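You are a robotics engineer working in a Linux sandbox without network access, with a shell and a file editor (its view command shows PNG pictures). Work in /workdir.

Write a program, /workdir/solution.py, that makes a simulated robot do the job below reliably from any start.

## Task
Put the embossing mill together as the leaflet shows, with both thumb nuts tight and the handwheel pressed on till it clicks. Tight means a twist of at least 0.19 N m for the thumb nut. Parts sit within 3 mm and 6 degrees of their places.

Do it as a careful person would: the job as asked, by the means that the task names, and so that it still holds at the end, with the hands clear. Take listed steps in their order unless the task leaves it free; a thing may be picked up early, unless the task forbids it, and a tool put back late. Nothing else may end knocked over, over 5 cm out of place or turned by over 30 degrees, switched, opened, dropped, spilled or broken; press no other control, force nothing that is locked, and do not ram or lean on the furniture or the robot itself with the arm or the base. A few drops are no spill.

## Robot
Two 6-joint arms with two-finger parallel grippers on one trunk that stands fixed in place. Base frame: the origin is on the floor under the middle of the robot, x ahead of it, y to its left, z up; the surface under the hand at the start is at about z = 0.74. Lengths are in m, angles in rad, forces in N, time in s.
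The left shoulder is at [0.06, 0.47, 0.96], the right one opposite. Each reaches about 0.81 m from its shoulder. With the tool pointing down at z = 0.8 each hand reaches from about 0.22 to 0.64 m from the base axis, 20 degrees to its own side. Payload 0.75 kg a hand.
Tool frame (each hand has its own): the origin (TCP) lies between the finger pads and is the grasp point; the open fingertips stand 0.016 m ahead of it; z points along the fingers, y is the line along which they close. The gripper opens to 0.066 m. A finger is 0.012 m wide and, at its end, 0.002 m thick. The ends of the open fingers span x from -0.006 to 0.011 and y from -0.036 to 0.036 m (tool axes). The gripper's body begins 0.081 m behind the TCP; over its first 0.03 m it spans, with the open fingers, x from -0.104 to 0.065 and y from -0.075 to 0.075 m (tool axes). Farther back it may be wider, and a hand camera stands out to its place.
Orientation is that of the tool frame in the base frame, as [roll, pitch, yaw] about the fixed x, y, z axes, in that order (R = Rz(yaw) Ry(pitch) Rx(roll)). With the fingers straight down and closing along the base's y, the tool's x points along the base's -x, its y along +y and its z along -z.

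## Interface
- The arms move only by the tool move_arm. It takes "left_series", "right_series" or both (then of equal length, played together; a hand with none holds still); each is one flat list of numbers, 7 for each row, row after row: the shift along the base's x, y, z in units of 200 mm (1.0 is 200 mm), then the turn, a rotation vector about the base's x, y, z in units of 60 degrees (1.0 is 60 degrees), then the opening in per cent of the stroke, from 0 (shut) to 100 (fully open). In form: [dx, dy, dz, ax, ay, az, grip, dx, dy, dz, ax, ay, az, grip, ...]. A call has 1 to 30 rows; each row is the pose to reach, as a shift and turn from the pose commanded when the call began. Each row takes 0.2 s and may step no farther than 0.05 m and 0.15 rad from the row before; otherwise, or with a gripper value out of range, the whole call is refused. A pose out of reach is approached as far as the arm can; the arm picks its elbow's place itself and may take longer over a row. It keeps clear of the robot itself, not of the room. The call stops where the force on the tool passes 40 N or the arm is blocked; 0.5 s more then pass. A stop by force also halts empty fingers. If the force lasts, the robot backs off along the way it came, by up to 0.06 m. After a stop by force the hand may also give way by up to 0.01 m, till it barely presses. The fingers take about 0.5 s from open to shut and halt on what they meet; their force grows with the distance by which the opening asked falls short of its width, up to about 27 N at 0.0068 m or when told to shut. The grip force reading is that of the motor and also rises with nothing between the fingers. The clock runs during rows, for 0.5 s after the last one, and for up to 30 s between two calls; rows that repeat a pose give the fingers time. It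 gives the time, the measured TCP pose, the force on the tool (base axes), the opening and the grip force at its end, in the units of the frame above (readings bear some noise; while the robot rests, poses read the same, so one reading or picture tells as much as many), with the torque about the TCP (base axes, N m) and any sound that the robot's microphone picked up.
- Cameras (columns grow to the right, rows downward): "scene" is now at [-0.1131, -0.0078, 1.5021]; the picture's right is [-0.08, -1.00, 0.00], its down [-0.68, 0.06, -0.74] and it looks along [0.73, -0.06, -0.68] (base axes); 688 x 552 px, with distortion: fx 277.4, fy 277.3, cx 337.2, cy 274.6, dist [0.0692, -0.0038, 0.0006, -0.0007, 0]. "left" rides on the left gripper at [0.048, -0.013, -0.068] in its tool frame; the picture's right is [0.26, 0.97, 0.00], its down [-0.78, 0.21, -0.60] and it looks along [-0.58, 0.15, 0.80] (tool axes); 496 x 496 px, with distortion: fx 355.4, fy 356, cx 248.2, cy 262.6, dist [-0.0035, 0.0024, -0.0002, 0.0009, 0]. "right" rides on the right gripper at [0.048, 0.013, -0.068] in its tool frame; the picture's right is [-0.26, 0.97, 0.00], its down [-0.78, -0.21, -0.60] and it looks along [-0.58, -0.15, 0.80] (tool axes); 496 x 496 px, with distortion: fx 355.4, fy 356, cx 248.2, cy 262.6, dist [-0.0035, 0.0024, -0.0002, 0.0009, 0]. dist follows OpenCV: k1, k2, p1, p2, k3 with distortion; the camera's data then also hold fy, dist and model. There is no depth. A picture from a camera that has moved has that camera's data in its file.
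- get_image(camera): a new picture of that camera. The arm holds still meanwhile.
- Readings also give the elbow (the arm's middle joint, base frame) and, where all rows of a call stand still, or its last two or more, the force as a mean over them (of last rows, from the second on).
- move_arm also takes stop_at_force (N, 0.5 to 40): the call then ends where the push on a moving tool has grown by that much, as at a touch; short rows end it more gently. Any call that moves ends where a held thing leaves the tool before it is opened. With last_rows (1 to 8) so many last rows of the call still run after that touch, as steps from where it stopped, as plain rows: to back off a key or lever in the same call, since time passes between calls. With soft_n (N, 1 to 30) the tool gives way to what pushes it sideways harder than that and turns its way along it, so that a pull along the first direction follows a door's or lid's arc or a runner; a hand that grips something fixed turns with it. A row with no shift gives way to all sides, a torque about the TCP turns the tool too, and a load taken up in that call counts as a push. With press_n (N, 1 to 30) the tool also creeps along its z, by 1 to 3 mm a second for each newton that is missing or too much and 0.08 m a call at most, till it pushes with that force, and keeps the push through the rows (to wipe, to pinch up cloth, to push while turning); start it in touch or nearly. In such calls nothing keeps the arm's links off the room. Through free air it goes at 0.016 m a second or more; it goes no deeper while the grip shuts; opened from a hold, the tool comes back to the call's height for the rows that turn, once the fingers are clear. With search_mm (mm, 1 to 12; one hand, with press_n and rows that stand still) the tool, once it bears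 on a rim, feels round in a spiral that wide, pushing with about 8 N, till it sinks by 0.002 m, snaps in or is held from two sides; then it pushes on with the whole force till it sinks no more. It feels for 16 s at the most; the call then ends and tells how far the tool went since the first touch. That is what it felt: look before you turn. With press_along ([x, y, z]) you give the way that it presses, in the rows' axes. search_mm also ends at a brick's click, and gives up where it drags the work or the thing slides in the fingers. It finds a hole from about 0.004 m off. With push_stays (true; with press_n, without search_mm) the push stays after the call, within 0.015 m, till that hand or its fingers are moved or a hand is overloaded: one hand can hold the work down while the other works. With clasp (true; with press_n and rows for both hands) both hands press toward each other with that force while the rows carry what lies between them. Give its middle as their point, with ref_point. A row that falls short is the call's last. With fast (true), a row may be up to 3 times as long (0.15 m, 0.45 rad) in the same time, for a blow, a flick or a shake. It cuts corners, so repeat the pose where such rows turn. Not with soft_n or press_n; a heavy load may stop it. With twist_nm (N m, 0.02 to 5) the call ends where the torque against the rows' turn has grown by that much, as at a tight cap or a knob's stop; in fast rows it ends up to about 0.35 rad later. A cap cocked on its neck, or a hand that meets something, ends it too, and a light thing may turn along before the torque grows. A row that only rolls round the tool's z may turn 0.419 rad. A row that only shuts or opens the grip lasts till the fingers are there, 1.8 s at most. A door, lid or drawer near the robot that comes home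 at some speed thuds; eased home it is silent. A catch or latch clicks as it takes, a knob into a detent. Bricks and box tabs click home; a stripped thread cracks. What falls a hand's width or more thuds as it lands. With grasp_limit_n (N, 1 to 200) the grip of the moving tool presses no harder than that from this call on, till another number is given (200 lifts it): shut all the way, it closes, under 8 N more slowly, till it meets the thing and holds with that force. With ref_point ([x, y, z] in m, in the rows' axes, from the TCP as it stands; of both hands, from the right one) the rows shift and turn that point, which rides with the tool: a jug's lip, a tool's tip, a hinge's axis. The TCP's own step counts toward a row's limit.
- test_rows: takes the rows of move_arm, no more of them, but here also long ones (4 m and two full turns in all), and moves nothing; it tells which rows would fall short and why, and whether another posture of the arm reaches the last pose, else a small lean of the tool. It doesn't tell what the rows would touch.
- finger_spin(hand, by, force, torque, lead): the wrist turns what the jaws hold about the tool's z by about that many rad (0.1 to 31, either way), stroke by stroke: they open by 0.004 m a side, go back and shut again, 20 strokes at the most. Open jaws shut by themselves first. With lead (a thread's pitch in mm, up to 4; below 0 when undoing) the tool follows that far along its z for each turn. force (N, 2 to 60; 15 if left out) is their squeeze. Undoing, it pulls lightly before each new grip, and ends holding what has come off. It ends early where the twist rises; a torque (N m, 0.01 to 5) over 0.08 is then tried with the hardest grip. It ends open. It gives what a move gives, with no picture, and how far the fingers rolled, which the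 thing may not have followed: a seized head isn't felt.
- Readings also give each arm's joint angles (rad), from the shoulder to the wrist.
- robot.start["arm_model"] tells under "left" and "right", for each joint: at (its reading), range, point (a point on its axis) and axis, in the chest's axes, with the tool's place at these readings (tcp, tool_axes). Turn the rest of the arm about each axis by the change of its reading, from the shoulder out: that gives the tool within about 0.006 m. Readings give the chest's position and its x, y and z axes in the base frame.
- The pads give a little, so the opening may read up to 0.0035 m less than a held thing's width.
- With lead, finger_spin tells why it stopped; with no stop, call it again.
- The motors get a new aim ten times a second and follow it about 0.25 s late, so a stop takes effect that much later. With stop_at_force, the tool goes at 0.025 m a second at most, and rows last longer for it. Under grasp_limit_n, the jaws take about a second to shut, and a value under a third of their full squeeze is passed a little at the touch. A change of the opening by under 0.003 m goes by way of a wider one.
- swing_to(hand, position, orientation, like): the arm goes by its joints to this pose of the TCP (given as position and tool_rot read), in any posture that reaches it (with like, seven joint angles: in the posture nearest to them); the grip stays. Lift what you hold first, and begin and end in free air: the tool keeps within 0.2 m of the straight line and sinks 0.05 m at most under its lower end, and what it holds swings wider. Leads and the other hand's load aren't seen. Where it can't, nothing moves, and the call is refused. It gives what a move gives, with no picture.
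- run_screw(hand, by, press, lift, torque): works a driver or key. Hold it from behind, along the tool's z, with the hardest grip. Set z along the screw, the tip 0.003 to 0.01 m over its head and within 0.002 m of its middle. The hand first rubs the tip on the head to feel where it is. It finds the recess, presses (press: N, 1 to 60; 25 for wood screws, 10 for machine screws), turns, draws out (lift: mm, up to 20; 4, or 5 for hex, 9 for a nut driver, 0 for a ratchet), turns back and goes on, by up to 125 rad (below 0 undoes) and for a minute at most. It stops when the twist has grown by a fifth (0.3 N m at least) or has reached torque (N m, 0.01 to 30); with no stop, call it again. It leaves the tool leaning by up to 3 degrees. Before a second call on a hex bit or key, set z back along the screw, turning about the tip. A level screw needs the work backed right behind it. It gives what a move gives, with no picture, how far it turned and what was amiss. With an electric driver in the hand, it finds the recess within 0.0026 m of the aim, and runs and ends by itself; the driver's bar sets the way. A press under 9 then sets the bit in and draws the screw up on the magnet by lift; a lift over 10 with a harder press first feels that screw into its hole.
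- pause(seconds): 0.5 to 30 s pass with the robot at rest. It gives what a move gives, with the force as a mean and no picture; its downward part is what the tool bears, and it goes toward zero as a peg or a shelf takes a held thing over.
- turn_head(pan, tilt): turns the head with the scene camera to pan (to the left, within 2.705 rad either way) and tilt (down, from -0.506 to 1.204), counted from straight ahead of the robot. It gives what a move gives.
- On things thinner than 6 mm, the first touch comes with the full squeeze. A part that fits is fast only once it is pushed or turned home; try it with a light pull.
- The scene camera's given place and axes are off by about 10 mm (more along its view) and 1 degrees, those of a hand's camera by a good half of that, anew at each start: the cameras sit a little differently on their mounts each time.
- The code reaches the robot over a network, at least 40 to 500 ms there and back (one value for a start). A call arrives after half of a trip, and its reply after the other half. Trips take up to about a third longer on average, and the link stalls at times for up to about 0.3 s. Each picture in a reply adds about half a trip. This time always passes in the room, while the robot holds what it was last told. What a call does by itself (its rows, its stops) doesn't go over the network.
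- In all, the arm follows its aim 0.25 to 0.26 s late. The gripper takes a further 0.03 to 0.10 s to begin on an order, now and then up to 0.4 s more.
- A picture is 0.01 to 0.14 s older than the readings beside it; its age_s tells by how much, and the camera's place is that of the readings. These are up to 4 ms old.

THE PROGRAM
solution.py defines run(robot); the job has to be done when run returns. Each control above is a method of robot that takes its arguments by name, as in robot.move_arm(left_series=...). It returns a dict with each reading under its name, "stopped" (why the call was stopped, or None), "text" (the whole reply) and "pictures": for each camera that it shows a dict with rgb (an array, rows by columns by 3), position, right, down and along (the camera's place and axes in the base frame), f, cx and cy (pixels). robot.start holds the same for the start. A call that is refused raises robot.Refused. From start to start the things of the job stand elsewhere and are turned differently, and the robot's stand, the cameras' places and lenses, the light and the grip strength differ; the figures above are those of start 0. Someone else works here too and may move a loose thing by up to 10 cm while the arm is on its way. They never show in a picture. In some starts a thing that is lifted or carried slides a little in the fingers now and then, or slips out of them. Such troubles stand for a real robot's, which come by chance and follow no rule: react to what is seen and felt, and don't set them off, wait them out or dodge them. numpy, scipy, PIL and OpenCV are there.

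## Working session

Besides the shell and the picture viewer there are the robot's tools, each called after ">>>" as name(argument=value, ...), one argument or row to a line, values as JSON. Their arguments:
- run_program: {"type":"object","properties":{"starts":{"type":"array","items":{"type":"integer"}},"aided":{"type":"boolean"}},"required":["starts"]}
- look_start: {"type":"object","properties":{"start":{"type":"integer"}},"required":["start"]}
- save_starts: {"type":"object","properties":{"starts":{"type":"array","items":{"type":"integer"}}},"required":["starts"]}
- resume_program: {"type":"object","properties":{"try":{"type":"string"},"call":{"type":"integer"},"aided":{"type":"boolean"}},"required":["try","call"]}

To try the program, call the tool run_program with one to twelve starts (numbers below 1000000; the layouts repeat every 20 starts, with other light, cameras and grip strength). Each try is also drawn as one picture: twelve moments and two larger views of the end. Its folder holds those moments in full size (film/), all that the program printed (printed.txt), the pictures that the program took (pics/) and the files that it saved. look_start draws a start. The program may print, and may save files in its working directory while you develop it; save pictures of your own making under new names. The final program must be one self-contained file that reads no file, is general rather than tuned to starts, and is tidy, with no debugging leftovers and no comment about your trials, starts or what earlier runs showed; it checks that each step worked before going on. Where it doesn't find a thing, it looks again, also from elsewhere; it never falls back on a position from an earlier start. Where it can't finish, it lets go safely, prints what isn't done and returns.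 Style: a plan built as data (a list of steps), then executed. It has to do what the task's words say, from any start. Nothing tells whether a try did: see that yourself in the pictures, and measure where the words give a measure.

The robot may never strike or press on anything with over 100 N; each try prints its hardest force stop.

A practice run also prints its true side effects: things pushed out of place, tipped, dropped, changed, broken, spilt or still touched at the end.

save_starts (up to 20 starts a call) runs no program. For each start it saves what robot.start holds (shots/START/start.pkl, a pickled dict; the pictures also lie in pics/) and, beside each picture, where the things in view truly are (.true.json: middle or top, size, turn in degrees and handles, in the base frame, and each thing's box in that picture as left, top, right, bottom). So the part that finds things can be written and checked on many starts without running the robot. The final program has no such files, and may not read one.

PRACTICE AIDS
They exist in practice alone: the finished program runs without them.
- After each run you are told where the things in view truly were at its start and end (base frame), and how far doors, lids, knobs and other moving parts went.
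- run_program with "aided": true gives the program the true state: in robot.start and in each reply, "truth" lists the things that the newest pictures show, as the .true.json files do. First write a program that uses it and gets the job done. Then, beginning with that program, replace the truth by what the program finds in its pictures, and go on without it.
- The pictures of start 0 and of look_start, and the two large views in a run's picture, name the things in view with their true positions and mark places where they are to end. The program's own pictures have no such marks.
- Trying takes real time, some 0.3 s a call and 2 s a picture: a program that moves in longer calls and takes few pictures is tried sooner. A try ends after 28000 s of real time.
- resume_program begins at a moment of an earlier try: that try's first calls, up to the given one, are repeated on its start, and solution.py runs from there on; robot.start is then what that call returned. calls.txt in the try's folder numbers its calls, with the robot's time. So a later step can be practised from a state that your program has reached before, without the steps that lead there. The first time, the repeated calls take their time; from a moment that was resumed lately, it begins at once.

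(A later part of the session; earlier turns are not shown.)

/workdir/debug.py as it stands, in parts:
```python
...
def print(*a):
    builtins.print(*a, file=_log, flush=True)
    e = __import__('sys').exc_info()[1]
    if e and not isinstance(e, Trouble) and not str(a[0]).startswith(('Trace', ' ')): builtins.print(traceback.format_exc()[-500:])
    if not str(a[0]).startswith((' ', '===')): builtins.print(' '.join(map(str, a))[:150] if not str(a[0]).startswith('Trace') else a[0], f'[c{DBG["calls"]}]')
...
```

>>> run_program(
  starts=[69,70,71,72,73,75,76,77,78,79,80,81],
)

```text
start 69: the program ran to its end; ended at 1537 s after 1034 calls; force stops 0; side effects: none; picture: runs/052_start69/film.png
truly, at the start (base frame, m): mill frame middle [0.589, -0.038, 0.797], turned -91.0 degrees; rubber roller middle [0.677, 0.228, 0.764], turned 179.0 degrees; brass roller middle [0.607, 0.22, 0.764], turned 179.0 degrees; bronze bearing middle [0.495, -0.225, 0.762], turned -90.0 degrees; pressure block middle [0.495, -0.34, 0.76], turned -90.0 degrees; clamp bar middle [0.58, -0.23, 0.758], turned -90.0 degrees; feed table middle [0.511, 0.286, 0.758], turned -91.0 degrees; bronze bearing middle [0.495, -0.282, 0.762], turned -90.0 degrees; pressure block middle [0.495, -0.397, 0.76], turned -90.0 degrees; clamp bar middle [0.58, -0.285, 0.758], turned -90.0 degrees; feed table middle [0.509, 0.176, 0.758], turned -91.0 degrees; thumb nut middle [0.665, -0.232, 0.755], turned 90.0 degrees; thumb nut middle [0.665, -0.294, 0.755], turned 90.0 degrees; handwheel middle [0.619, -0.381, 0.774], turned 0.0 degrees; bearing board middle [0.58, -0.31, 0.749], turned -90.0 degrees
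truly, at the end (base frame, m): mill frame middle [0.327, -0.015, 0.797], turned -65.0 degrees; rubber roller middle [0.327, -0.015, 0.78], turned 25.0 degrees; brass roller middle [0.331, -0.024, 0.812], turned -155.0 degrees; pressure block middle [0.35, -0.065, 0.824], turned 115.0 degrees; clamp bar middle [0.351, -0.064, 0.84], turned 116.0 degrees; feed table middle [0.372, 0.006, 0.791], turned -64.0 degrees; bronze bearing middle [0.303, 0.035, 0.799], turned 115.0 degrees; pressure block middle [0.303, 0.035, 0.824], turned 115.0 degrees; clamp bar middle [0.304, 0.035, 0.84], turned 116.0 degrees; feed table middle [0.282, -0.037, 0.791], turned -64.0 degrees; thumb nut middle [0.37, -0.055, 0.852], turned -134.0 degrees; thumb nut middle [0.323, 0.044, 0.852], turned -47.0 degrees; handwheel middle [0.361, -0.086, 0.812], turned -155.0 degrees; bearing board middle [0.577, -0.311, 0.749], turned -90.0 degrees; roller board middle [0.583, 0.231, 0.747], turned -91.0 degrees
The mill is put together.

start 70: the program ran to its end; ended at 1485 s after 1011 calls; force stops 0; side effects: none; picture: runs/052_start70/film.png
truly, at the start (base frame, m): mill frame middle [0.537, -0.068, 0.797], turned -105.0 degrees; rubber roller middle [0.677, 0.197, 0.764], turned 179.0 degrees; brass roller middle [0.606, 0.188, 0.764], turned 179.0 degrees; bronze bearing middle [0.495, -0.225, 0.762], turned -90.0 degrees; pressure block middle [0.495, -0.34, 0.76], turned -90.0 degrees; clamp bar middle [0.58, -0.23, 0.758], turned -90.0 degrees; feed table middle [0.51, 0.254, 0.758], turned -91.0 degrees; bronze bearing middle [0.495, -0.282, 0.762], turned -90.0 degrees; pressure block middle [0.495, -0.397, 0.76], turned -90.0 degrees; clamp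 bar middle [0.58, -0.285, 0.758], turned -90.0 degrees; feed table middle [0.509, 0.144, 0.758], turned -91.0 degrees; thumb nut middle [0.665, -0.232, 0.755], turned 90.0 degrees; thumb nut middle [0.665, -0.294, 0.755], turned 90.0 degrees; handwheel middle [0.619, -0.381, 0.774], turned 0.0 degrees; bearing board middle [0.58, -0.31, 0.749], turned -90.0 degrees
truly, at the end (base frame, m): mill frame middle [0.309, -0.008, 0.797], turned -54.0 degrees; rubber roller middle [0.309, -0.008, 0.78], turned -144.0 degrees; brass roller middle [0.314, -0.016, 0.812], turned -144.0 degrees; bronze bearing middle [0.276, 0.037, 0.799], turned 126.0 degrees; pressure block middle [0.341, -0.052, 0.824], turned -54.0 degrees; clamp bar middle [0.341, -0.052, 0.84], turned 126.0 degrees; feed table middle [0.269, -0.037, 0.791], turned 126.0 degrees; pressure block middle [0.276, 0.037, 0.824], turned 126.0 degrees; clamp bar middle [0.276, 0.037, 0.84], turned 127.0 degrees; feed table middle [0.349, 0.022, 0.791], turned 126.0 degrees; thumb nut middle [0.359, -0.039, 0.852], turned -129.0 degrees; thumb nut middle [0.294, 0.05, 0.852], turned -39.0 degrees; handwheel middle [0.355, -0.072, 0.812], turned -144.0 degrees; bearing board middle [0.578, -0.311, 0.749], turned -90.0 degrees; roller board middle [0.581, 0.199, 0.747], turned -91.0 degrees
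The mill is put together.

start 71: the program ran to its end; ended at 1197 s after 418 calls; force stops 0; side effects: none; picture: runs/052_start71/film.png
truly, at the start (base frame, m): mill frame middle [0.583, -0.081, 0.797], turned -95.0 degrees; rubber roller middle [0.672, 0.2, 0.764], turned 180.0 degrees; brass roller middle [0.602, 0.19, 0.764], turned 180.0 degrees; bronze bearing middle [0.495, -0.225, 0.762], turned -90.0 degrees; pressure block middle [0.495, -0.34, 0.76], turned -90.0 degrees; clamp bar middle [0.58, -0.23, 0.758], turned -90.0 degrees; feed table middle [0.505, 0.255, 0.758], turned -90.0 degrees; bronze bearing middle [0.495, -0.282, 0.762], turned -90.0 degrees; pressure block middle [0.495, -0.397, 0.76], turned -90.0 degrees; clamp bar middle [0.58, -0.285, 0.758], turned -90.0 degrees; feed table middle [0.505, 0.145, 0.758], turned -90.0 degrees; thumb nut middle [0.665, -0.232, 0.755], turned 90.0 degrees; thumb nut middle [0.665, -0.294, 0.755], turned 90.0 degrees; handwheel middle [0.619, -0.381, 0.774], turned 0.0 degrees; roller board middle [0.58, 0.2, 0.747], turned -90.0 degrees; bearing board middle [0.58, -0.31, 0.749], turned -90.0 degrees
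truly, at the end (base frame, m): mill frame middle [0.321, -0.015, 0.797], turned -51.0 degrees; rubber roller middle [0.321, -0.015, 0.78], turned 39.0 degrees; brass roller middle [0.6, 0.191, 0.764], turned -180.0 degrees; bronze bearing middle [0.286, 0.028, 0.799], turned -51.0 degrees; pressure block middle [0.495, -0.34, 0.76], turned -90.0 degrees; clamp bar middle [0.58, -0.23, 0.758], turned -90.0 degrees; feed table middle [0.502, 0.256, 0.758], turned -90.0 degrees; bronze bearing middle [0.717, -0.158, 0.754], turned -136.0 degrees; pressure block middle [0.495, -0.397, 0.76], turned -90.0 degrees; clamp bar middle [0.58, -0.285, 0.758], turned -90.0 degrees; feed table middle [0.503, 0.146, 0.758], turned -90.0 degrees; thumb nut middle [0.665, -0.232, 0.755], turned 90.0 degrees; thumb nut middle [0.665, -0.294, 0.755], turned 90.0 degrees; handwheel middle [0.619, -0.381, 0.774], turned 0.0 degrees; bearing board middle [0.58, -0.31, 0.749], turned -90.0 degrees; roller board middle [0.578, 0.201, 0.747], turned -90.0 degrees
bearing by the handwheel: the right arm: stopped in row 11 (right hand): the held thing left the tool; the commanded pose is now the measured one
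bearing by the handwheel: no grip gets the bronze bearing from where it lies to its place
bearing by the handwheel: no grip gets the bronze bearing from where it lies to its place
bearing by the handwheel: no grip gets the bronze bearing from where it lies to its place
bearing by the handwheel: no grip gets the bronze bearing from where it lies to its place
bearing by the handwheel: no grip gets the bronze bearing from where it lies to its place
bearing by the handwheel: no grip gets the bronze bearing from where it lies to its place
bearing by the handwheel: no grip gets the bronze bearing from where it lies to its place
Not done: bearing by the handwheel; brass roller; pressure block far from the handwheel; pressure block by the handwheel; clamp bar far from the handwheel; clamp bar by the handwheel; thumb nut far from the handwheel; thumb nut by the handwheel; feed table by the studs; feed table by the dowels; handwheel

start 72: the program ran to its end; ended at 1677 s after 1038 calls; force stops 0; side effects: none; picture: runs/052_start72/film.png
truly, at the start (base frame, m): mill frame middle [0.557, -0.056, 0.797], turned -88.0 degrees; rubber roller middle [0.675, 0.193, 0.764], turned 179.0 degrees; brass roller middle [0.605, 0.184, 0.764], turned 179.0 degrees; bronze bearing middle [0.495, -0.225, 0.762], turned -90.0 degrees; pressure block middle [0.495, -0.34, 0.76], turned -90.0 degrees; clamp bar middle [0.58, -0.23, 0.758], turned -90.0 degrees; feed table middle [0.509, 0.25, 0.758], turned -91.0 degrees; bronze bearing middle [0.495, -0.282, 0.762], turned -90.0 degrees; pressure block middle [0.495, -0.397, 0.76], turned -90.0 degrees; clamp bar middle [0.58, -0.285, 0.758], turned -90.0 degrees; feed table middle [0.507, 0.141, 0.758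], turned -91.0 degrees; thumb nut middle [0.665, -0.232, 0.755], turned 90.0 degrees; thumb nut middle [0.665, -0.294, 0.755], turned 90.0 degrees; handwheel middle [0.619, -0.381, 0.774], turned 0.0 degrees; bearing board middle [0.58, -0.31, 0.749], turned -90.0 degrees; roller board middle [0.583, 0.194, 0.747], turned -91.0 degrees
truly, at the end (base frame, m): mill frame middle [0.32, -0.023, 0.797], turned -66.0 degrees; rubber roller middle [0.32, -0.022, 0.78], turned 24.0 degrees; brass roller middle [0.324, -0.031, 0.812], turned -156.0 degrees; bronze bearing middle [0.298, 0.028, 0.799], turned 114.0 degrees; pressure block middle [0.298, 0.028, 0.824], turned 114.0 degrees; clamp bar middle [0.342, -0.072, 0.84], turned 114.0 degrees; feed table middle [0.366, -0.002, 0.791], turned -66.0 degrees; pressure block middle [0.342, -0.073, 0.824], turned 114.0 degrees; clamp bar middle [0.298, 0.028, 0.84], turned 114.0 degrees; feed table middle [0.274, -0.042, 0.791], turned 114.0 degrees; thumb nut middle [0.362, -0.064, 0.852], turned -136.0 degrees; thumb nut middle [0.318, 0.037, 0.852], turned -50.0 degrees; handwheel middle [0.352, -0.095, 0.812], turned -156.0 degrees; bearing board middle [0.577, -0.311, 0.749], turned -90.0 degrees; roller board middle [0.58, 0.195, 0.747], turned -91.0 degrees
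feed table by the dowels: the left arm: stopped in row 17 (left hand): the held thing left the tool; the commanded pose is now the measured one
The mill is put together.

start 73: the program ran to its end; ended at 1583 s after 1035 calls; force stops 0; side effects: none; picture: runs/052_start73/film.png
truly, at the start (base frame, m): mill frame middle [0.594, -0.064, 0.797], turned -96.0 degrees; rubber roller middle [0.675, 0.188, 0.764], turned 179.0 degrees; brass roller middle [0.605, 0.178, 0.764], turned 179.0 degrees; bronze bearing middle [0.495, -0.225, 0.762], turned -90.0 degrees; pressure block middle [0.495, -0.34, 0.76], turned -90.0 degrees; clamp bar middle [0.58, -0.23, 0.758], turned -90.0 degrees; feed table middle [0.508, 0.244, 0.758], turned -91.0 degrees; bronze bearing middle [0.495, -0.282, 0.762], turned -90.0 degrees; pressure block middle [0.495, -0.397, 0.76], turned -90.0 degrees; clamp bar middle [0.58, -0.285, 0.758], turned -90.0 degrees; feed table middle [0.507, 0.134, 0.758], turned -91.0 degrees; thumb nut middle [0.665, -0.232, 0.755], turned 90.0 degrees; thumb nut middle [0.665, -0.294, 0.755], turned 90.0 degrees; handwheel middle [0.619, -0.381, 0.774], turned 0.0 degrees; bearing board middle [0.58, -0.31, 0.749], turned -90.0 degrees
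truly, at the end (base frame, m): mill frame middle [0.318, -0.019, 0.797], turned -64.0 degrees; rubber roller middle [0.318, -0.019, 0.78], turned 25.0 degrees; brass roller middle [0.322, -0.027, 0.812], turned -155.0 degrees; bronze bearing middle [0.294, 0.031, 0.799], turned 116.0 degrees; pressure block middle [0.294, 0.031, 0.824], turned 115.0 degrees; clamp bar middle [0.341, -0.068, 0.84], turned 116.0 degrees; feed table middle [0.363, 0.003, 0.791], turned -65.0 degrees; pressure block middle [0.341, -0.068, 0.824], turned 115.0 degrees; clamp bar middle [0.294, 0.031, 0.84], turned 115.0 degrees; feed table middle [0.273, -0.041, 0.791], turned -64.0 degrees; thumb nut middle [0.361, -0.059, 0.852], turned -154.0 degrees; thumb nut middle [0.314, 0.04, 0.852], turned 23.0 degrees; handwheel middle [0.352, -0.09, 0.812], turned -155.0 degrees; bearing board middle [0.577, -0.312, 0.749], turned -90.0 degrees; roller board middle [0.584, 0.189, 0.747], turned -90.0 degrees
The mill is put together.

start 75: the program ran to its end; ended at 1694 s after 975 calls; force stops 0; side effects: none; picture: runs/052_start75/film.png
truly, at the start (base frame, m): mill frame middle [0.533, -0.055, 0.797], turned -92.0 degrees; rubber roller middle [0.672, 0.2, 0.764], turned 180.0 degrees; brass roller middle [0.602, 0.19, 0.764], turned 180.0 degrees; bronze bearing middle [0.495, -0.225, 0.762], turned -90.0 degrees; pressure block middle [0.495, -0.34, 0.76], turned -90.0 degrees; clamp bar middle [0.58, -0.23, 0.758], turned -90.0 degrees; feed table middle [0.505, 0.255, 0.758], turned -90.0 degrees; bronze bearing middle [0.495, -0.282, 0.762], turned -90.0 degrees; pressure block middle [0.495, -0.397, 0.76], turned -90.0 degrees; clamp bar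 middle [0.58, -0.285, 0.758], turned -90.0 degrees; feed table middle [0.505, 0.145, 0.758], turned -90.0 degrees; thumb nut middle [0.665, -0.232, 0.755], turned 90.0 degrees; thumb nut middle [0.665, -0.294, 0.755], turned 90.0 degrees; handwheel middle [0.619, -0.381, 0.774], turned 0.0 degrees; bearing board middle [0.58, -0.31, 0.749], turned -90.0 degrees; roller board middle [0.58, 0.2, 0.747], turned -90.0 degrees
truly, at the end (base frame, m): mill frame middle [0.325, -0.019, 0.797], turned -63.0 degrees; rubber roller middle [0.326, -0.019, 0.78], turned 27.0 degrees; brass roller middle [0.33, -0.027, 0.812], turned -153.0 degrees; bronze bearing middle [0.35, -0.068, 0.799], turned -63.0 degrees; pressure block middle [0.35, -0.068, 0.824], turned 116.0 degrees; clamp bar middle [0.35, -0.068, 0.84], turned 118.0 degrees; feed table middle [0.37, 0.003, 0.791], turned -63.0 degrees; bronze bearing middle [0.301, 0.031, 0.799], turned 117.0 degrees; pressure block middle [0.301, 0.031, 0.824], turned 117.0 degrees; clamp bar middle [0.301, 0.03, 0.84], turned 117.0 degrees; feed table middle [0.281, -0.041, 0.791], turned -63.0 degrees; thumb nut middle [0.37, -0.058, 0.852], turned -46.0 degrees; thumb nut middle [0.32, 0.04, 0.852], turned -46.0 degrees; handwheel middle [0.362, -0.089, 0.812], turned -153.0 degrees; bearing board middle [0.578, -0.31, 0.749], turned -90.0 degrees; roller board middle [0.577, 0.201, 0.747], turned -90.0 degrees
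The mill is put together.

start 76: the program ran to its end; ended at 1654 s after 1033 calls; force stops 0; side effects: none; picture: runs/052_start76/film.png
truly, at the start (base frame, m): mill frame middle [0.575, -0.043, 0.797], turned -81.0 degrees; rubber roller middle [0.672, 0.2, 0.764], turned -180.0 degrees; brass roller middle [0.602, 0.19, 0.764], turned -180.0 degrees; bronze bearing middle [0.495, -0.225, 0.762], turned -90.0 degrees; pressure block middle [0.495, -0.34, 0.76], turned -90.0 degrees; clamp bar middle [0.58, -0.23, 0.758], turned -90.0 degrees; feed table middle [0.505, 0.255, 0.758], turned -90.0 degrees; bronze bearing middle [0.495, -0.282, 0.762], turned -90.0 degrees; pressure block middle [0.495, -0.397, 0.76], turned -90.0 degrees; clamp bar middle [0.58, -0.285, 0.758], turned -90.0 degrees; feed table middle [0.505, 0.145, 0.758], turned -90.0 degrees; thumb nut middle [0.665, -0.232, 0.755], turned 90.0 degrees; thumb nut middle [0.665, -0.294, 0.755], turned 90.0 degrees; handwheel middle [0.619, -0.381, 0.774], turned 0.0 degrees; roller board middle [0.58, 0.2, 0.747], turned -90.0 degrees; bearing board middle [0.58, -0.31, 0.749], turned -90.0 degrees
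truly, at the end (base frame, m): mill frame middle [0.314, -0.025, 0.797], turned -71.0 degrees; rubber roller middle [0.315, -0.025, 0.78], turned 19.0 degrees; brass roller middle [0.317, -0.034, 0.812], turned -161.0 degrees; bronze bearing middle [0.296, 0.027, 0.799], turned 109.0 degrees; pressure block middle [0.297, 0.028, 0.824], turned 109.0 degrees; clamp bar middle [0.332, -0.077, 0.84], turned 109.0 degrees; feed table middle [0.267, -0.041, 0.791], turned 109.0 degrees; pressure block middle [0.331, -0.077, 0.824], turned 109.0 degrees; clamp bar middle [0.297, 0.027, 0.84], turned 109.0 degrees; feed table middle [0.362, -0.009, 0.791], turned 109.0 degrees; thumb nut middle [0.353, -0.07, 0.852], turned -153.0 degrees; thumb nut middle [0.318, 0.034, 0.852], turned -57.0 degrees; handwheel middle [0.34, -0.1, 0.812], turned -161.0 degrees; bearing board middle [0.574, -0.313, 0.749], turned -90.0 degrees; roller board middle [0.579, 0.201, 0.747], turned -90.0 degrees
The mill is put together.

start 77: the program ran to its end; ended at 1558 s after 964 calls; force stops 0; side effects: none; picture: runs/052_start77/film.png
truly, at the start (base frame, m): mill frame middle [0.561, -0.047, 0.797], turned -75.0 degrees; rubber roller middle [0.672, 0.2, 0.764], turned 180.0 degrees; brass roller middle [0.602, 0.19, 0.764], turned 180.0 degrees; bronze bearing middle [0.497, -0.225, 0.762], turned -88.0 degrees; pressure block middle [0.5, -0.34, 0.76], turned -88.0 degrees; clamp bar middle [0.582, -0.228, 0.758], turned -88.0 degrees; feed table middle [0.505, 0.255, 0.758], turned -90.0 degrees; bronze bearing middle [0.499, -0.282, 0.762], turned -88.0 degrees; pressure block middle [0.502, -0.397, 0.76], turned -88.0 degrees; clamp bar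 middle [0.584, -0.283, 0.758], turned -88.0 degrees; feed table middle [0.505, 0.145, 0.758], turned -90.0 degrees; thumb nut middle [0.667, -0.227, 0.755], turned 92.0 degrees; thumb nut middle [0.669, -0.289, 0.755], turned 92.0 degrees; handwheel middle [0.625, -0.378, 0.774], turned 1.0 degrees; roller board middle [0.58, 0.2, 0.747], turned -90.0 degrees; bearing board middle [0.585, -0.308, 0.749], turned -88.0 degrees
truly, at the end (base frame, m): mill frame middle [0.326, -0.017, 0.797], turned -63.0 degrees; rubber roller middle [0.326, -0.017, 0.78], turned 27.0 degrees; brass roller middle [0.33, -0.025, 0.812], turned -153.0 degrees; bronze bearing middle [0.351, -0.066, 0.799], turned 117.0 degrees; pressure block middle [0.35, -0.066, 0.824], turned 117.0 degrees; clamp bar middle [0.301, 0.032, 0.84], turned 117.0 degrees; feed table middle [0.37, 0.005, 0.791], turned -63.0 degrees; bronze bearing middle [0.301, 0.032, 0.799], turned 117.0 degrees; pressure block middle [0.301, 0.032, 0.824], turned 117.0 degrees; clamp bar middle [0.351, -0.066, 0.84], turned -63.0 degrees; feed table middle [0.281, -0.04, 0.791], turned -63.0 degrees; thumb nut middle [0.37, -0.056, 0.852], turned -164.0 degrees; thumb nut middle [0.32, 0.042, 0.852], turned -163.0 degrees; handwheel middle [0.362, -0.087, 0.812], turned -153.0 degrees; bearing board middle [0.583, -0.308, 0.749], turned -88.0 degrees; roller board middle [0.576, 0.201, 0.747], turned -90.0 degrees
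The mill is put together.

start 78: the program ran to its end; ended at 1460 s after 950 calls; force stops 0; side effects: none; picture: runs/052_start78/film.png
truly, at the start (base frame, m): mill frame middle [0.525, -0.044, 0.797], turned -95.0 degrees; rubber roller middle [0.672, 0.2, 0.764], turned 180.0 degrees; brass roller middle [0.602, 0.19, 0.764], turned 180.0 degrees; bronze bearing middle [0.495, -0.225, 0.762], turned -90.0 degrees; pressure block middle [0.495, -0.34, 0.76], turned -90.0 degrees; clamp bar middle [0.58, -0.23, 0.758], turned -90.0 degrees; feed table middle [0.505, 0.255, 0.758], turned -90.0 degrees; bronze bearing middle [0.495, -0.282, 0.762], turned -90.0 degrees; pressure block middle [0.495, -0.397, 0.76], turned -90.0 degrees; clamp bar middle [0.58, -0.285, 0.758], turned -90.0 degrees; feed table middle [0.505, 0.145, 0.758], turned -90.0 degrees; thumb nut middle [0.665, -0.232, 0.755], turned 90.0 degrees; thumb nut middle [0.665, -0.294, 0.755], turned 90.0 degrees; handwheel middle [0.619, -0.381, 0.774], turned 0.0 degrees; roller board middle [0.58, 0.2, 0.747], turned -90.0 degrees; bearing board middle [0.58, -0.31, 0.749], turned -90.0 degrees
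truly, at the end (base frame, m): mill frame middle [0.313, -0.014, 0.797], turned -66.0 degrees; rubber roller middle [0.313, -0.014, 0.78], turned 23.0 degrees; brass roller middle [0.317, -0.023, 0.812], turned -156.0 degrees; bronze bearing middle [0.291, 0.036, 0.799], turned 114.0 degrees; pressure block middle [0.291, 0.036, 0.824], turned 114.0 degrees; clamp bar middle [0.335, -0.065, 0.84], turned 114.0 degrees; feed table middle [0.267, -0.034, 0.791], turned 114.0 degrees; bronze bearing middle [0.335, -0.065, 0.799], turned -66.0 degrees; pressure block middle [0.335, -0.064, 0.824], turned 114.0 degrees; clamp bar middle [0.291, 0.037, 0.84], turned 114.0 degrees; feed table middle [0.359, 0.005, 0.791], turned 114.0 degrees; thumb nut middle [0.355, -0.056, 0.852], turned -138.0 degrees; thumb nut middle [0.311, 0.045, 0.852], turned -50.0 degrees; handwheel middle [0.346, -0.086, 0.812], turned -156.0 degrees; bearing board middle [0.579, -0.31, 0.749], turned -90.0 degrees; roller board middle [0.577, 0.201, 0.747], turned -90.0 degrees
The mill is put together.

start 79: the program ran to its end; ended at 1526 s after 977 calls; force stops 0; side effects: none; picture: runs/052_start79/film.png
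truly, at the start (base frame, m): mill frame middle [0.572, -0.044, 0.797], turned -69.0 degrees; rubber roller middle [0.672, 0.2, 0.764], turned 180.0 degrees; brass roller middle [0.602, 0.19, 0.764], turned 180.0 degrees; bronze bearing middle [0.495, -0.225, 0.762], turned -90.0 degrees; pressure block middle [0.495, -0.34, 0.76], turned -90.0 degrees; clamp bar middle [0.58, -0.23, 0.758], turned -90.0 degrees; feed table middle [0.505, 0.255, 0.758], turned -90.0 degrees; bronze bearing middle [0.495, -0.282, 0.762], turned -90.0 degrees; pressure block middle [0.495, -0.397, 0.76], turned -90.0 degrees; clamp bar middle [0.58, -0.285, 0.758], turned -90.0 degrees; feed table middle [0.505, 0.145, 0.758], turned -90.0 degrees; thumb nut middle [0.665, -0.232, 0.755], turned 90.0 degrees; thumb nut middle [0.665, -0.294, 0.755], turned 90.0 degrees; handwheel middle [0.619, -0.381, 0.774], turned 0.0 degrees; roller board middle [0.58, 0.2, 0.747], turned -90.0 degrees; bearing board middle [0.58, -0.31, 0.749], turned -90.0 degrees
truly, at the end (base frame, m): mill frame middle [0.318, -0.019, 0.797], turned -66.0 degrees; rubber roller middle [0.318, -0.018, 0.78], turned 24.0 degrees; brass roller middle [0.322, -0.027, 0.812], turned -156.0 degrees; bronze bearing middle [0.296, 0.032, 0.799], turned 114.0 degrees; pressure block middle [0.296, 0.032, 0.824], turned 114.0 degrees; clamp bar middle [0.34, -0.068, 0.84], turned 114.0 degrees; feed table middle [0.364, 0.002, 0.791], turned -66.0 degrees; pressure block middle [0.34, -0.069, 0.824], turned 114.0 degrees; clamp bar middle [0.296, 0.031, 0.84], turned 114.0 degrees; feed table middle [0.272, -0.039, 0.791], turned -66.0 degrees; thumb nut middle [0.36, -0.06, 0.852], turned -135.0 degrees;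 thumb nut middle [0.316, 0.041, 0.852], turned -50.0 degrees; handwheel middle [0.351, -0.09, 0.812], turned -156.0 degrees; bearing board middle [0.576, -0.312, 0.749], turned -90.0 degrees; roller board middle [0.578, 0.201, 0.747], turned -90.0 degrees
The mill is put together.

start 80: the program ran to its end; ended at 1679 s after 1052 calls; force stops 0; side effects: none; picture: runs/052_start80/film.png
truly, at the start (base frame, m): mill frame middle [0.528, -0.072, 0.797], turned -82.0 degrees; rubber roller middle [0.676, 0.172, 0.764], turned -180.0 degrees; brass roller middle [0.606, 0.161, 0.764], turned -180.0 degrees; bronze bearing middle [0.495, -0.225, 0.762], turned -90.0 degrees; pressure block middle [0.495, -0.34, 0.76], turned -90.0 degrees; clamp bar middle [0.58, -0.23, 0.758], turned -90.0 degrees; feed table middle [0.509, 0.226, 0.758], turned -90.0 degrees; bronze bearing middle [0.495, -0.282, 0.762], turned -90.0 degrees; pressure block middle [0.495, -0.397, 0.76], turned -90.0 degrees; clamp bar middle [0.58, -0.285, 0.758], turned -90.0 degrees; feed table middle [0.509, 0.116, 0.758], turned -90.0 degrees; thumb nut middle [0.665, -0.232, 0.755], turned 90.0 degrees; thumb nut middle [0.665, -0.294, 0.755], turned 90.0 degrees; handwheel middle [0.619, -0.381, 0.774], turned 0.0 degrees; bearing board middle [0.58, -0.31, 0.749], turned -90.0 degrees
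truly, at the end (base frame, m): mill frame middle [0.332, -0.016, 0.797], turned -54.0 degrees; rubber roller middle [0.332, -0.016, 0.78], turned -144.0 degrees; brass roller middle [0.338, -0.023, 0.812], turned -144.0 degrees; pressure block middle [0.3, 0.029, 0.824], turned 126.0 degrees; clamp bar middle [0.364, -0.06, 0.84], turned 126.0 degrees; feed table middle [0.292, -0.046, 0.791], turned 126.0 degrees; bronze bearing middle [0.3, 0.029, 0.799], turned -54.0 degrees; pressure block middle [0.365, -0.06, 0.824], turned -54.0 degrees; clamp bar middle [0.3, 0.029, 0.84], turned 126.0 degrees; feed table middle [0.373, 0.014, 0.791], turned 126.0 degrees; thumb nut middle [0.382, -0.047, 0.852], turned -35.0 degrees; thumb nut middle [0.317, 0.042, 0.852], turned -38.0 degrees; handwheel middle [0.379, -0.079, 0.812], turned -144.0 degrees; bearing board middle [0.577, -0.311, 0.749], turned -90.0 degrees; roller board middle [0.583, 0.172, 0.747], turned -90.0 degrees
clamp bar by the handwheel: the clamp bar stands 3.1 mm off its seat
The mill is put together.

start 81: the program ran to its end; ended at 1408 s after 918 calls; force stops 0; side effects: none; picture: runs/052_start81/film.png
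truly, at the start (base frame, m): mill frame middle [0.552, -0.041, 0.797], turned -93.0 degrees; rubber roller middle [0.672, 0.2, 0.764], turned 180.0 degrees; brass roller middle [0.602, 0.19, 0.764], turned 180.0 degrees; bronze bearing middle [0.495, -0.225, 0.762], turned -90.0 degrees; pressure block middle [0.495, -0.34, 0.76], turned -90.0 degrees; clamp bar middle [0.58, -0.23, 0.758], turned -90.0 degrees; feed table middle [0.505, 0.255, 0.758], turned -90.0 degrees; bronze bearing middle [0.495, -0.282, 0.762], turned -90.0 degrees; pressure block middle [0.495, -0.397, 0.76], turned -90.0 degrees; clamp bar middle [0.58, -0.285, 0.758], turned -90.0 degrees; feed table middle [0.505, 0.145, 0.758], turned -90.0 degrees; thumb nut middle [0.665, -0.232, 0.755], turned 90.0 degrees; thumb nut middle [0.665, -0.294, 0.755], turned 90.0 degrees; handwheel middle [0.619, -0.381, 0.774], turned 0.0 degrees; roller board middle [0.58, 0.2, 0.747], turned -90.0 degrees; bearing board middle [0.58, -0.31, 0.749], turned -90.0 degrees
truly, at the end (base frame, m): mill frame middle [0.318, -0.028, 0.797], turned -72.0 degrees; rubber roller middle [0.319, -0.028, 0.78], turned 18.0 degrees; brass roller middle [0.322, -0.037, 0.812], turned -161.0 degrees; bronze bearing middle [0.301, 0.025, 0.799], turned 108.0 degrees; pressure block middle [0.301, 0.025, 0.824], turned 108.0 degrees; clamp bar middle [0.336, -0.08, 0.84], turned 109.0 degrees; feed table middle [0.366, -0.012, 0.791], turned -72.0 degrees; pressure block middle [0.336, -0.08, 0.824], turned 108.0 degrees; clamp bar middle [0.302, 0.024, 0.84], turned 108.0 degrees; feed table middle [0.271, -0.043, 0.791], turned -71.0 degrees; thumb nut middle [0.356, -0.073, 0.852], turned -150.0 degrees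; thumb nut middle [0.322, 0.031, 0.852], turned 20.0 degrees; handwheel middle [0.344, -0.103, 0.812], turned -161.0 degrees; bearing board middle [0.578, -0.31, 0.749], turned -90.0 degrees; roller board middle [0.576, 0.201, 0.747], turned -90.0 degrees
The mill is put together.
```

```bash
cd /workdir && python3 - <<'E'
import cv2,glob,re,numpy as np
fs=sorted(glob.glob('runs/052_start71/pics/*.png'),key=lambda f:int(re.findall(r'/(\d+)_',f)[-1]))
print([f.split('/')[-1][:-4] for f in fs if int(re.findall(r'/(\d+)_',f)[-1])>170][:50])
E
grep swing_to runs/052_start71/calls.txt
```

```text
['176_left', '181_left', '186_right', '188_right', '197_right', '200_right', '207_right', '221_right', '226_right', '229_right', '232_right', '234_right', '236_right', '240_right', '244_right', '246_right', '256_right', '264_right', '266_right', '268_right', '272_right', '274_right', '276_right', '278_right', '280_right', '284_right', '288_right', '290_right', '294_left', '296_left', '303_right', '305_right', '307_right', '309_right', '313_right', '317_right', '319_right', '323_left', '325_left', '332_right', '334_right', '336_right', '338_right', '341_right', '345_right', '347_right', '351_left', '353_left', '360_right', '362_right']
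2 1.8 s swing_to
10 10.2 s swing_to
226 440.6 s swing_to
260 555.3 s swing_to
286 649.5 s swing_to
312 741.7 s swing_to
338 847.8 s swing_to
364 960.8 s swing_to
390 1075.1 s swing_to
416 1192.2 s swing_to
```

View /workdir/runs/052_start71/film.png

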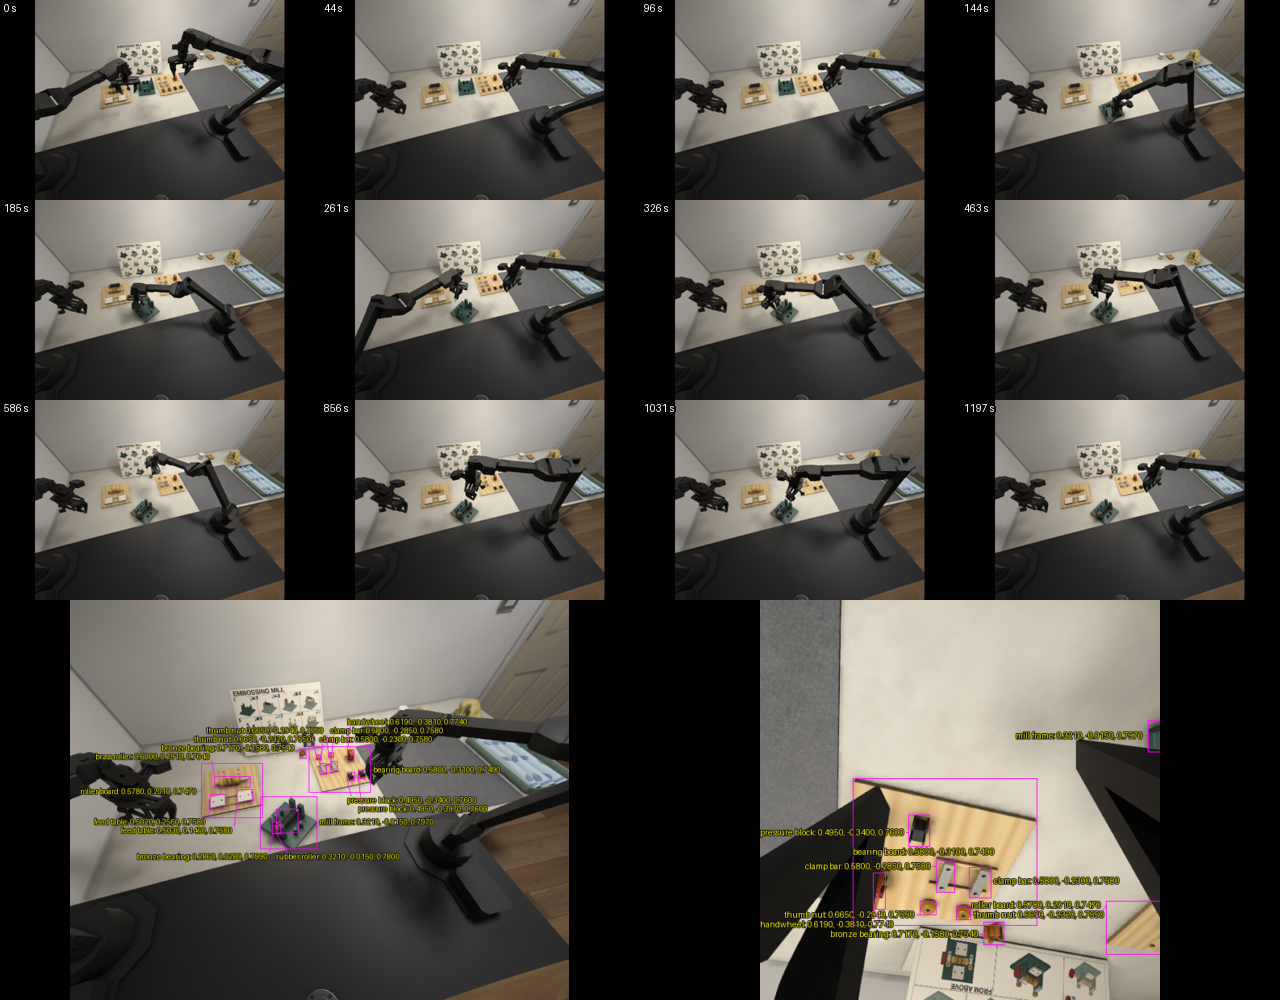

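```bash
cd /workdir && python3 - <<'E'
import cv2,glob,re,numpy as np
ims=[]
for n in (244,246,256,264,266,268,272,274,276,278,280,284):
    f=f'runs/052_start71/pics/{n}_right.png'; im=cv2.imread(f); im=cv2.resize(im,(400,400)); cv2.putText(im,str(n),(5,20),0,0.6,(0,0,255),2); ims.append(im)
cv2.imwrite('pics/m.png',np.vstack([np.hstack(ims[i:i+4]) for i in range(0,len(ims),4)]))
E
sed -n 205,262p runs/052_start71/calls.txt | paste - - - -
```

```text
205 381.1 s move_arm	206 384.8 s move_arm	207 384.9 s get_image	208 415.7 s move_arm
209 420.3 s move_arm	210 420.4 s get_image	211 422.4 s move_arm	212 422.5 s get_image
213 424.1 s move_arm	214 425.1 s move_arm	215 426.1 s move_arm	216 427.5 s move_arm
217 428.5 s move_arm	218 429.5 s move_arm	219 430.5 s move_arm	220 432.1 s move_arm
221 434.1 s move_arm	222 434.2 s get_image	223 437.7 s move_arm	224 438.7 s move_arm
225 439.7 s move_arm	226 440.6 s swing_to	227 441.8 s move_arm	228 444.7 s move_arm
229 444.8 s get_image	230 448.6 s move_arm	231 448.7 s get_image	232 453.8 s move_arm
233 453.8 s get_image	234 459.3 s move_arm	235 462.9 s move_arm	236 463.0 s get_image
237 471.3 s move_arm	238 471.4 s get_image	239 474.5 s move_arm	240 474.6 s get_image
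241 480.4 s move_arm	242 480.4 s get_image	243 484.4 s move_arm	244 484.4 s get_image
245 490.0 s move_arm	246 492.6 s move_arm	247 492.7 s get_image	248 528.3 s move_arm
249 529.9 s move_arm	250 530.0 s get_image	251 535.5 s move_arm	252 535.6 s get_image
253 542.4 s move_arm	254 543.2 s move_arm	255 546.8 s move_arm	256 546.9 s get_image
257 552.1 s move_arm	258 552.2 s get_image	259 554.5 s move_arm	260 555.3 s swing_to
261 556.1 s move_arm	262 560.6 s move_arm		
```

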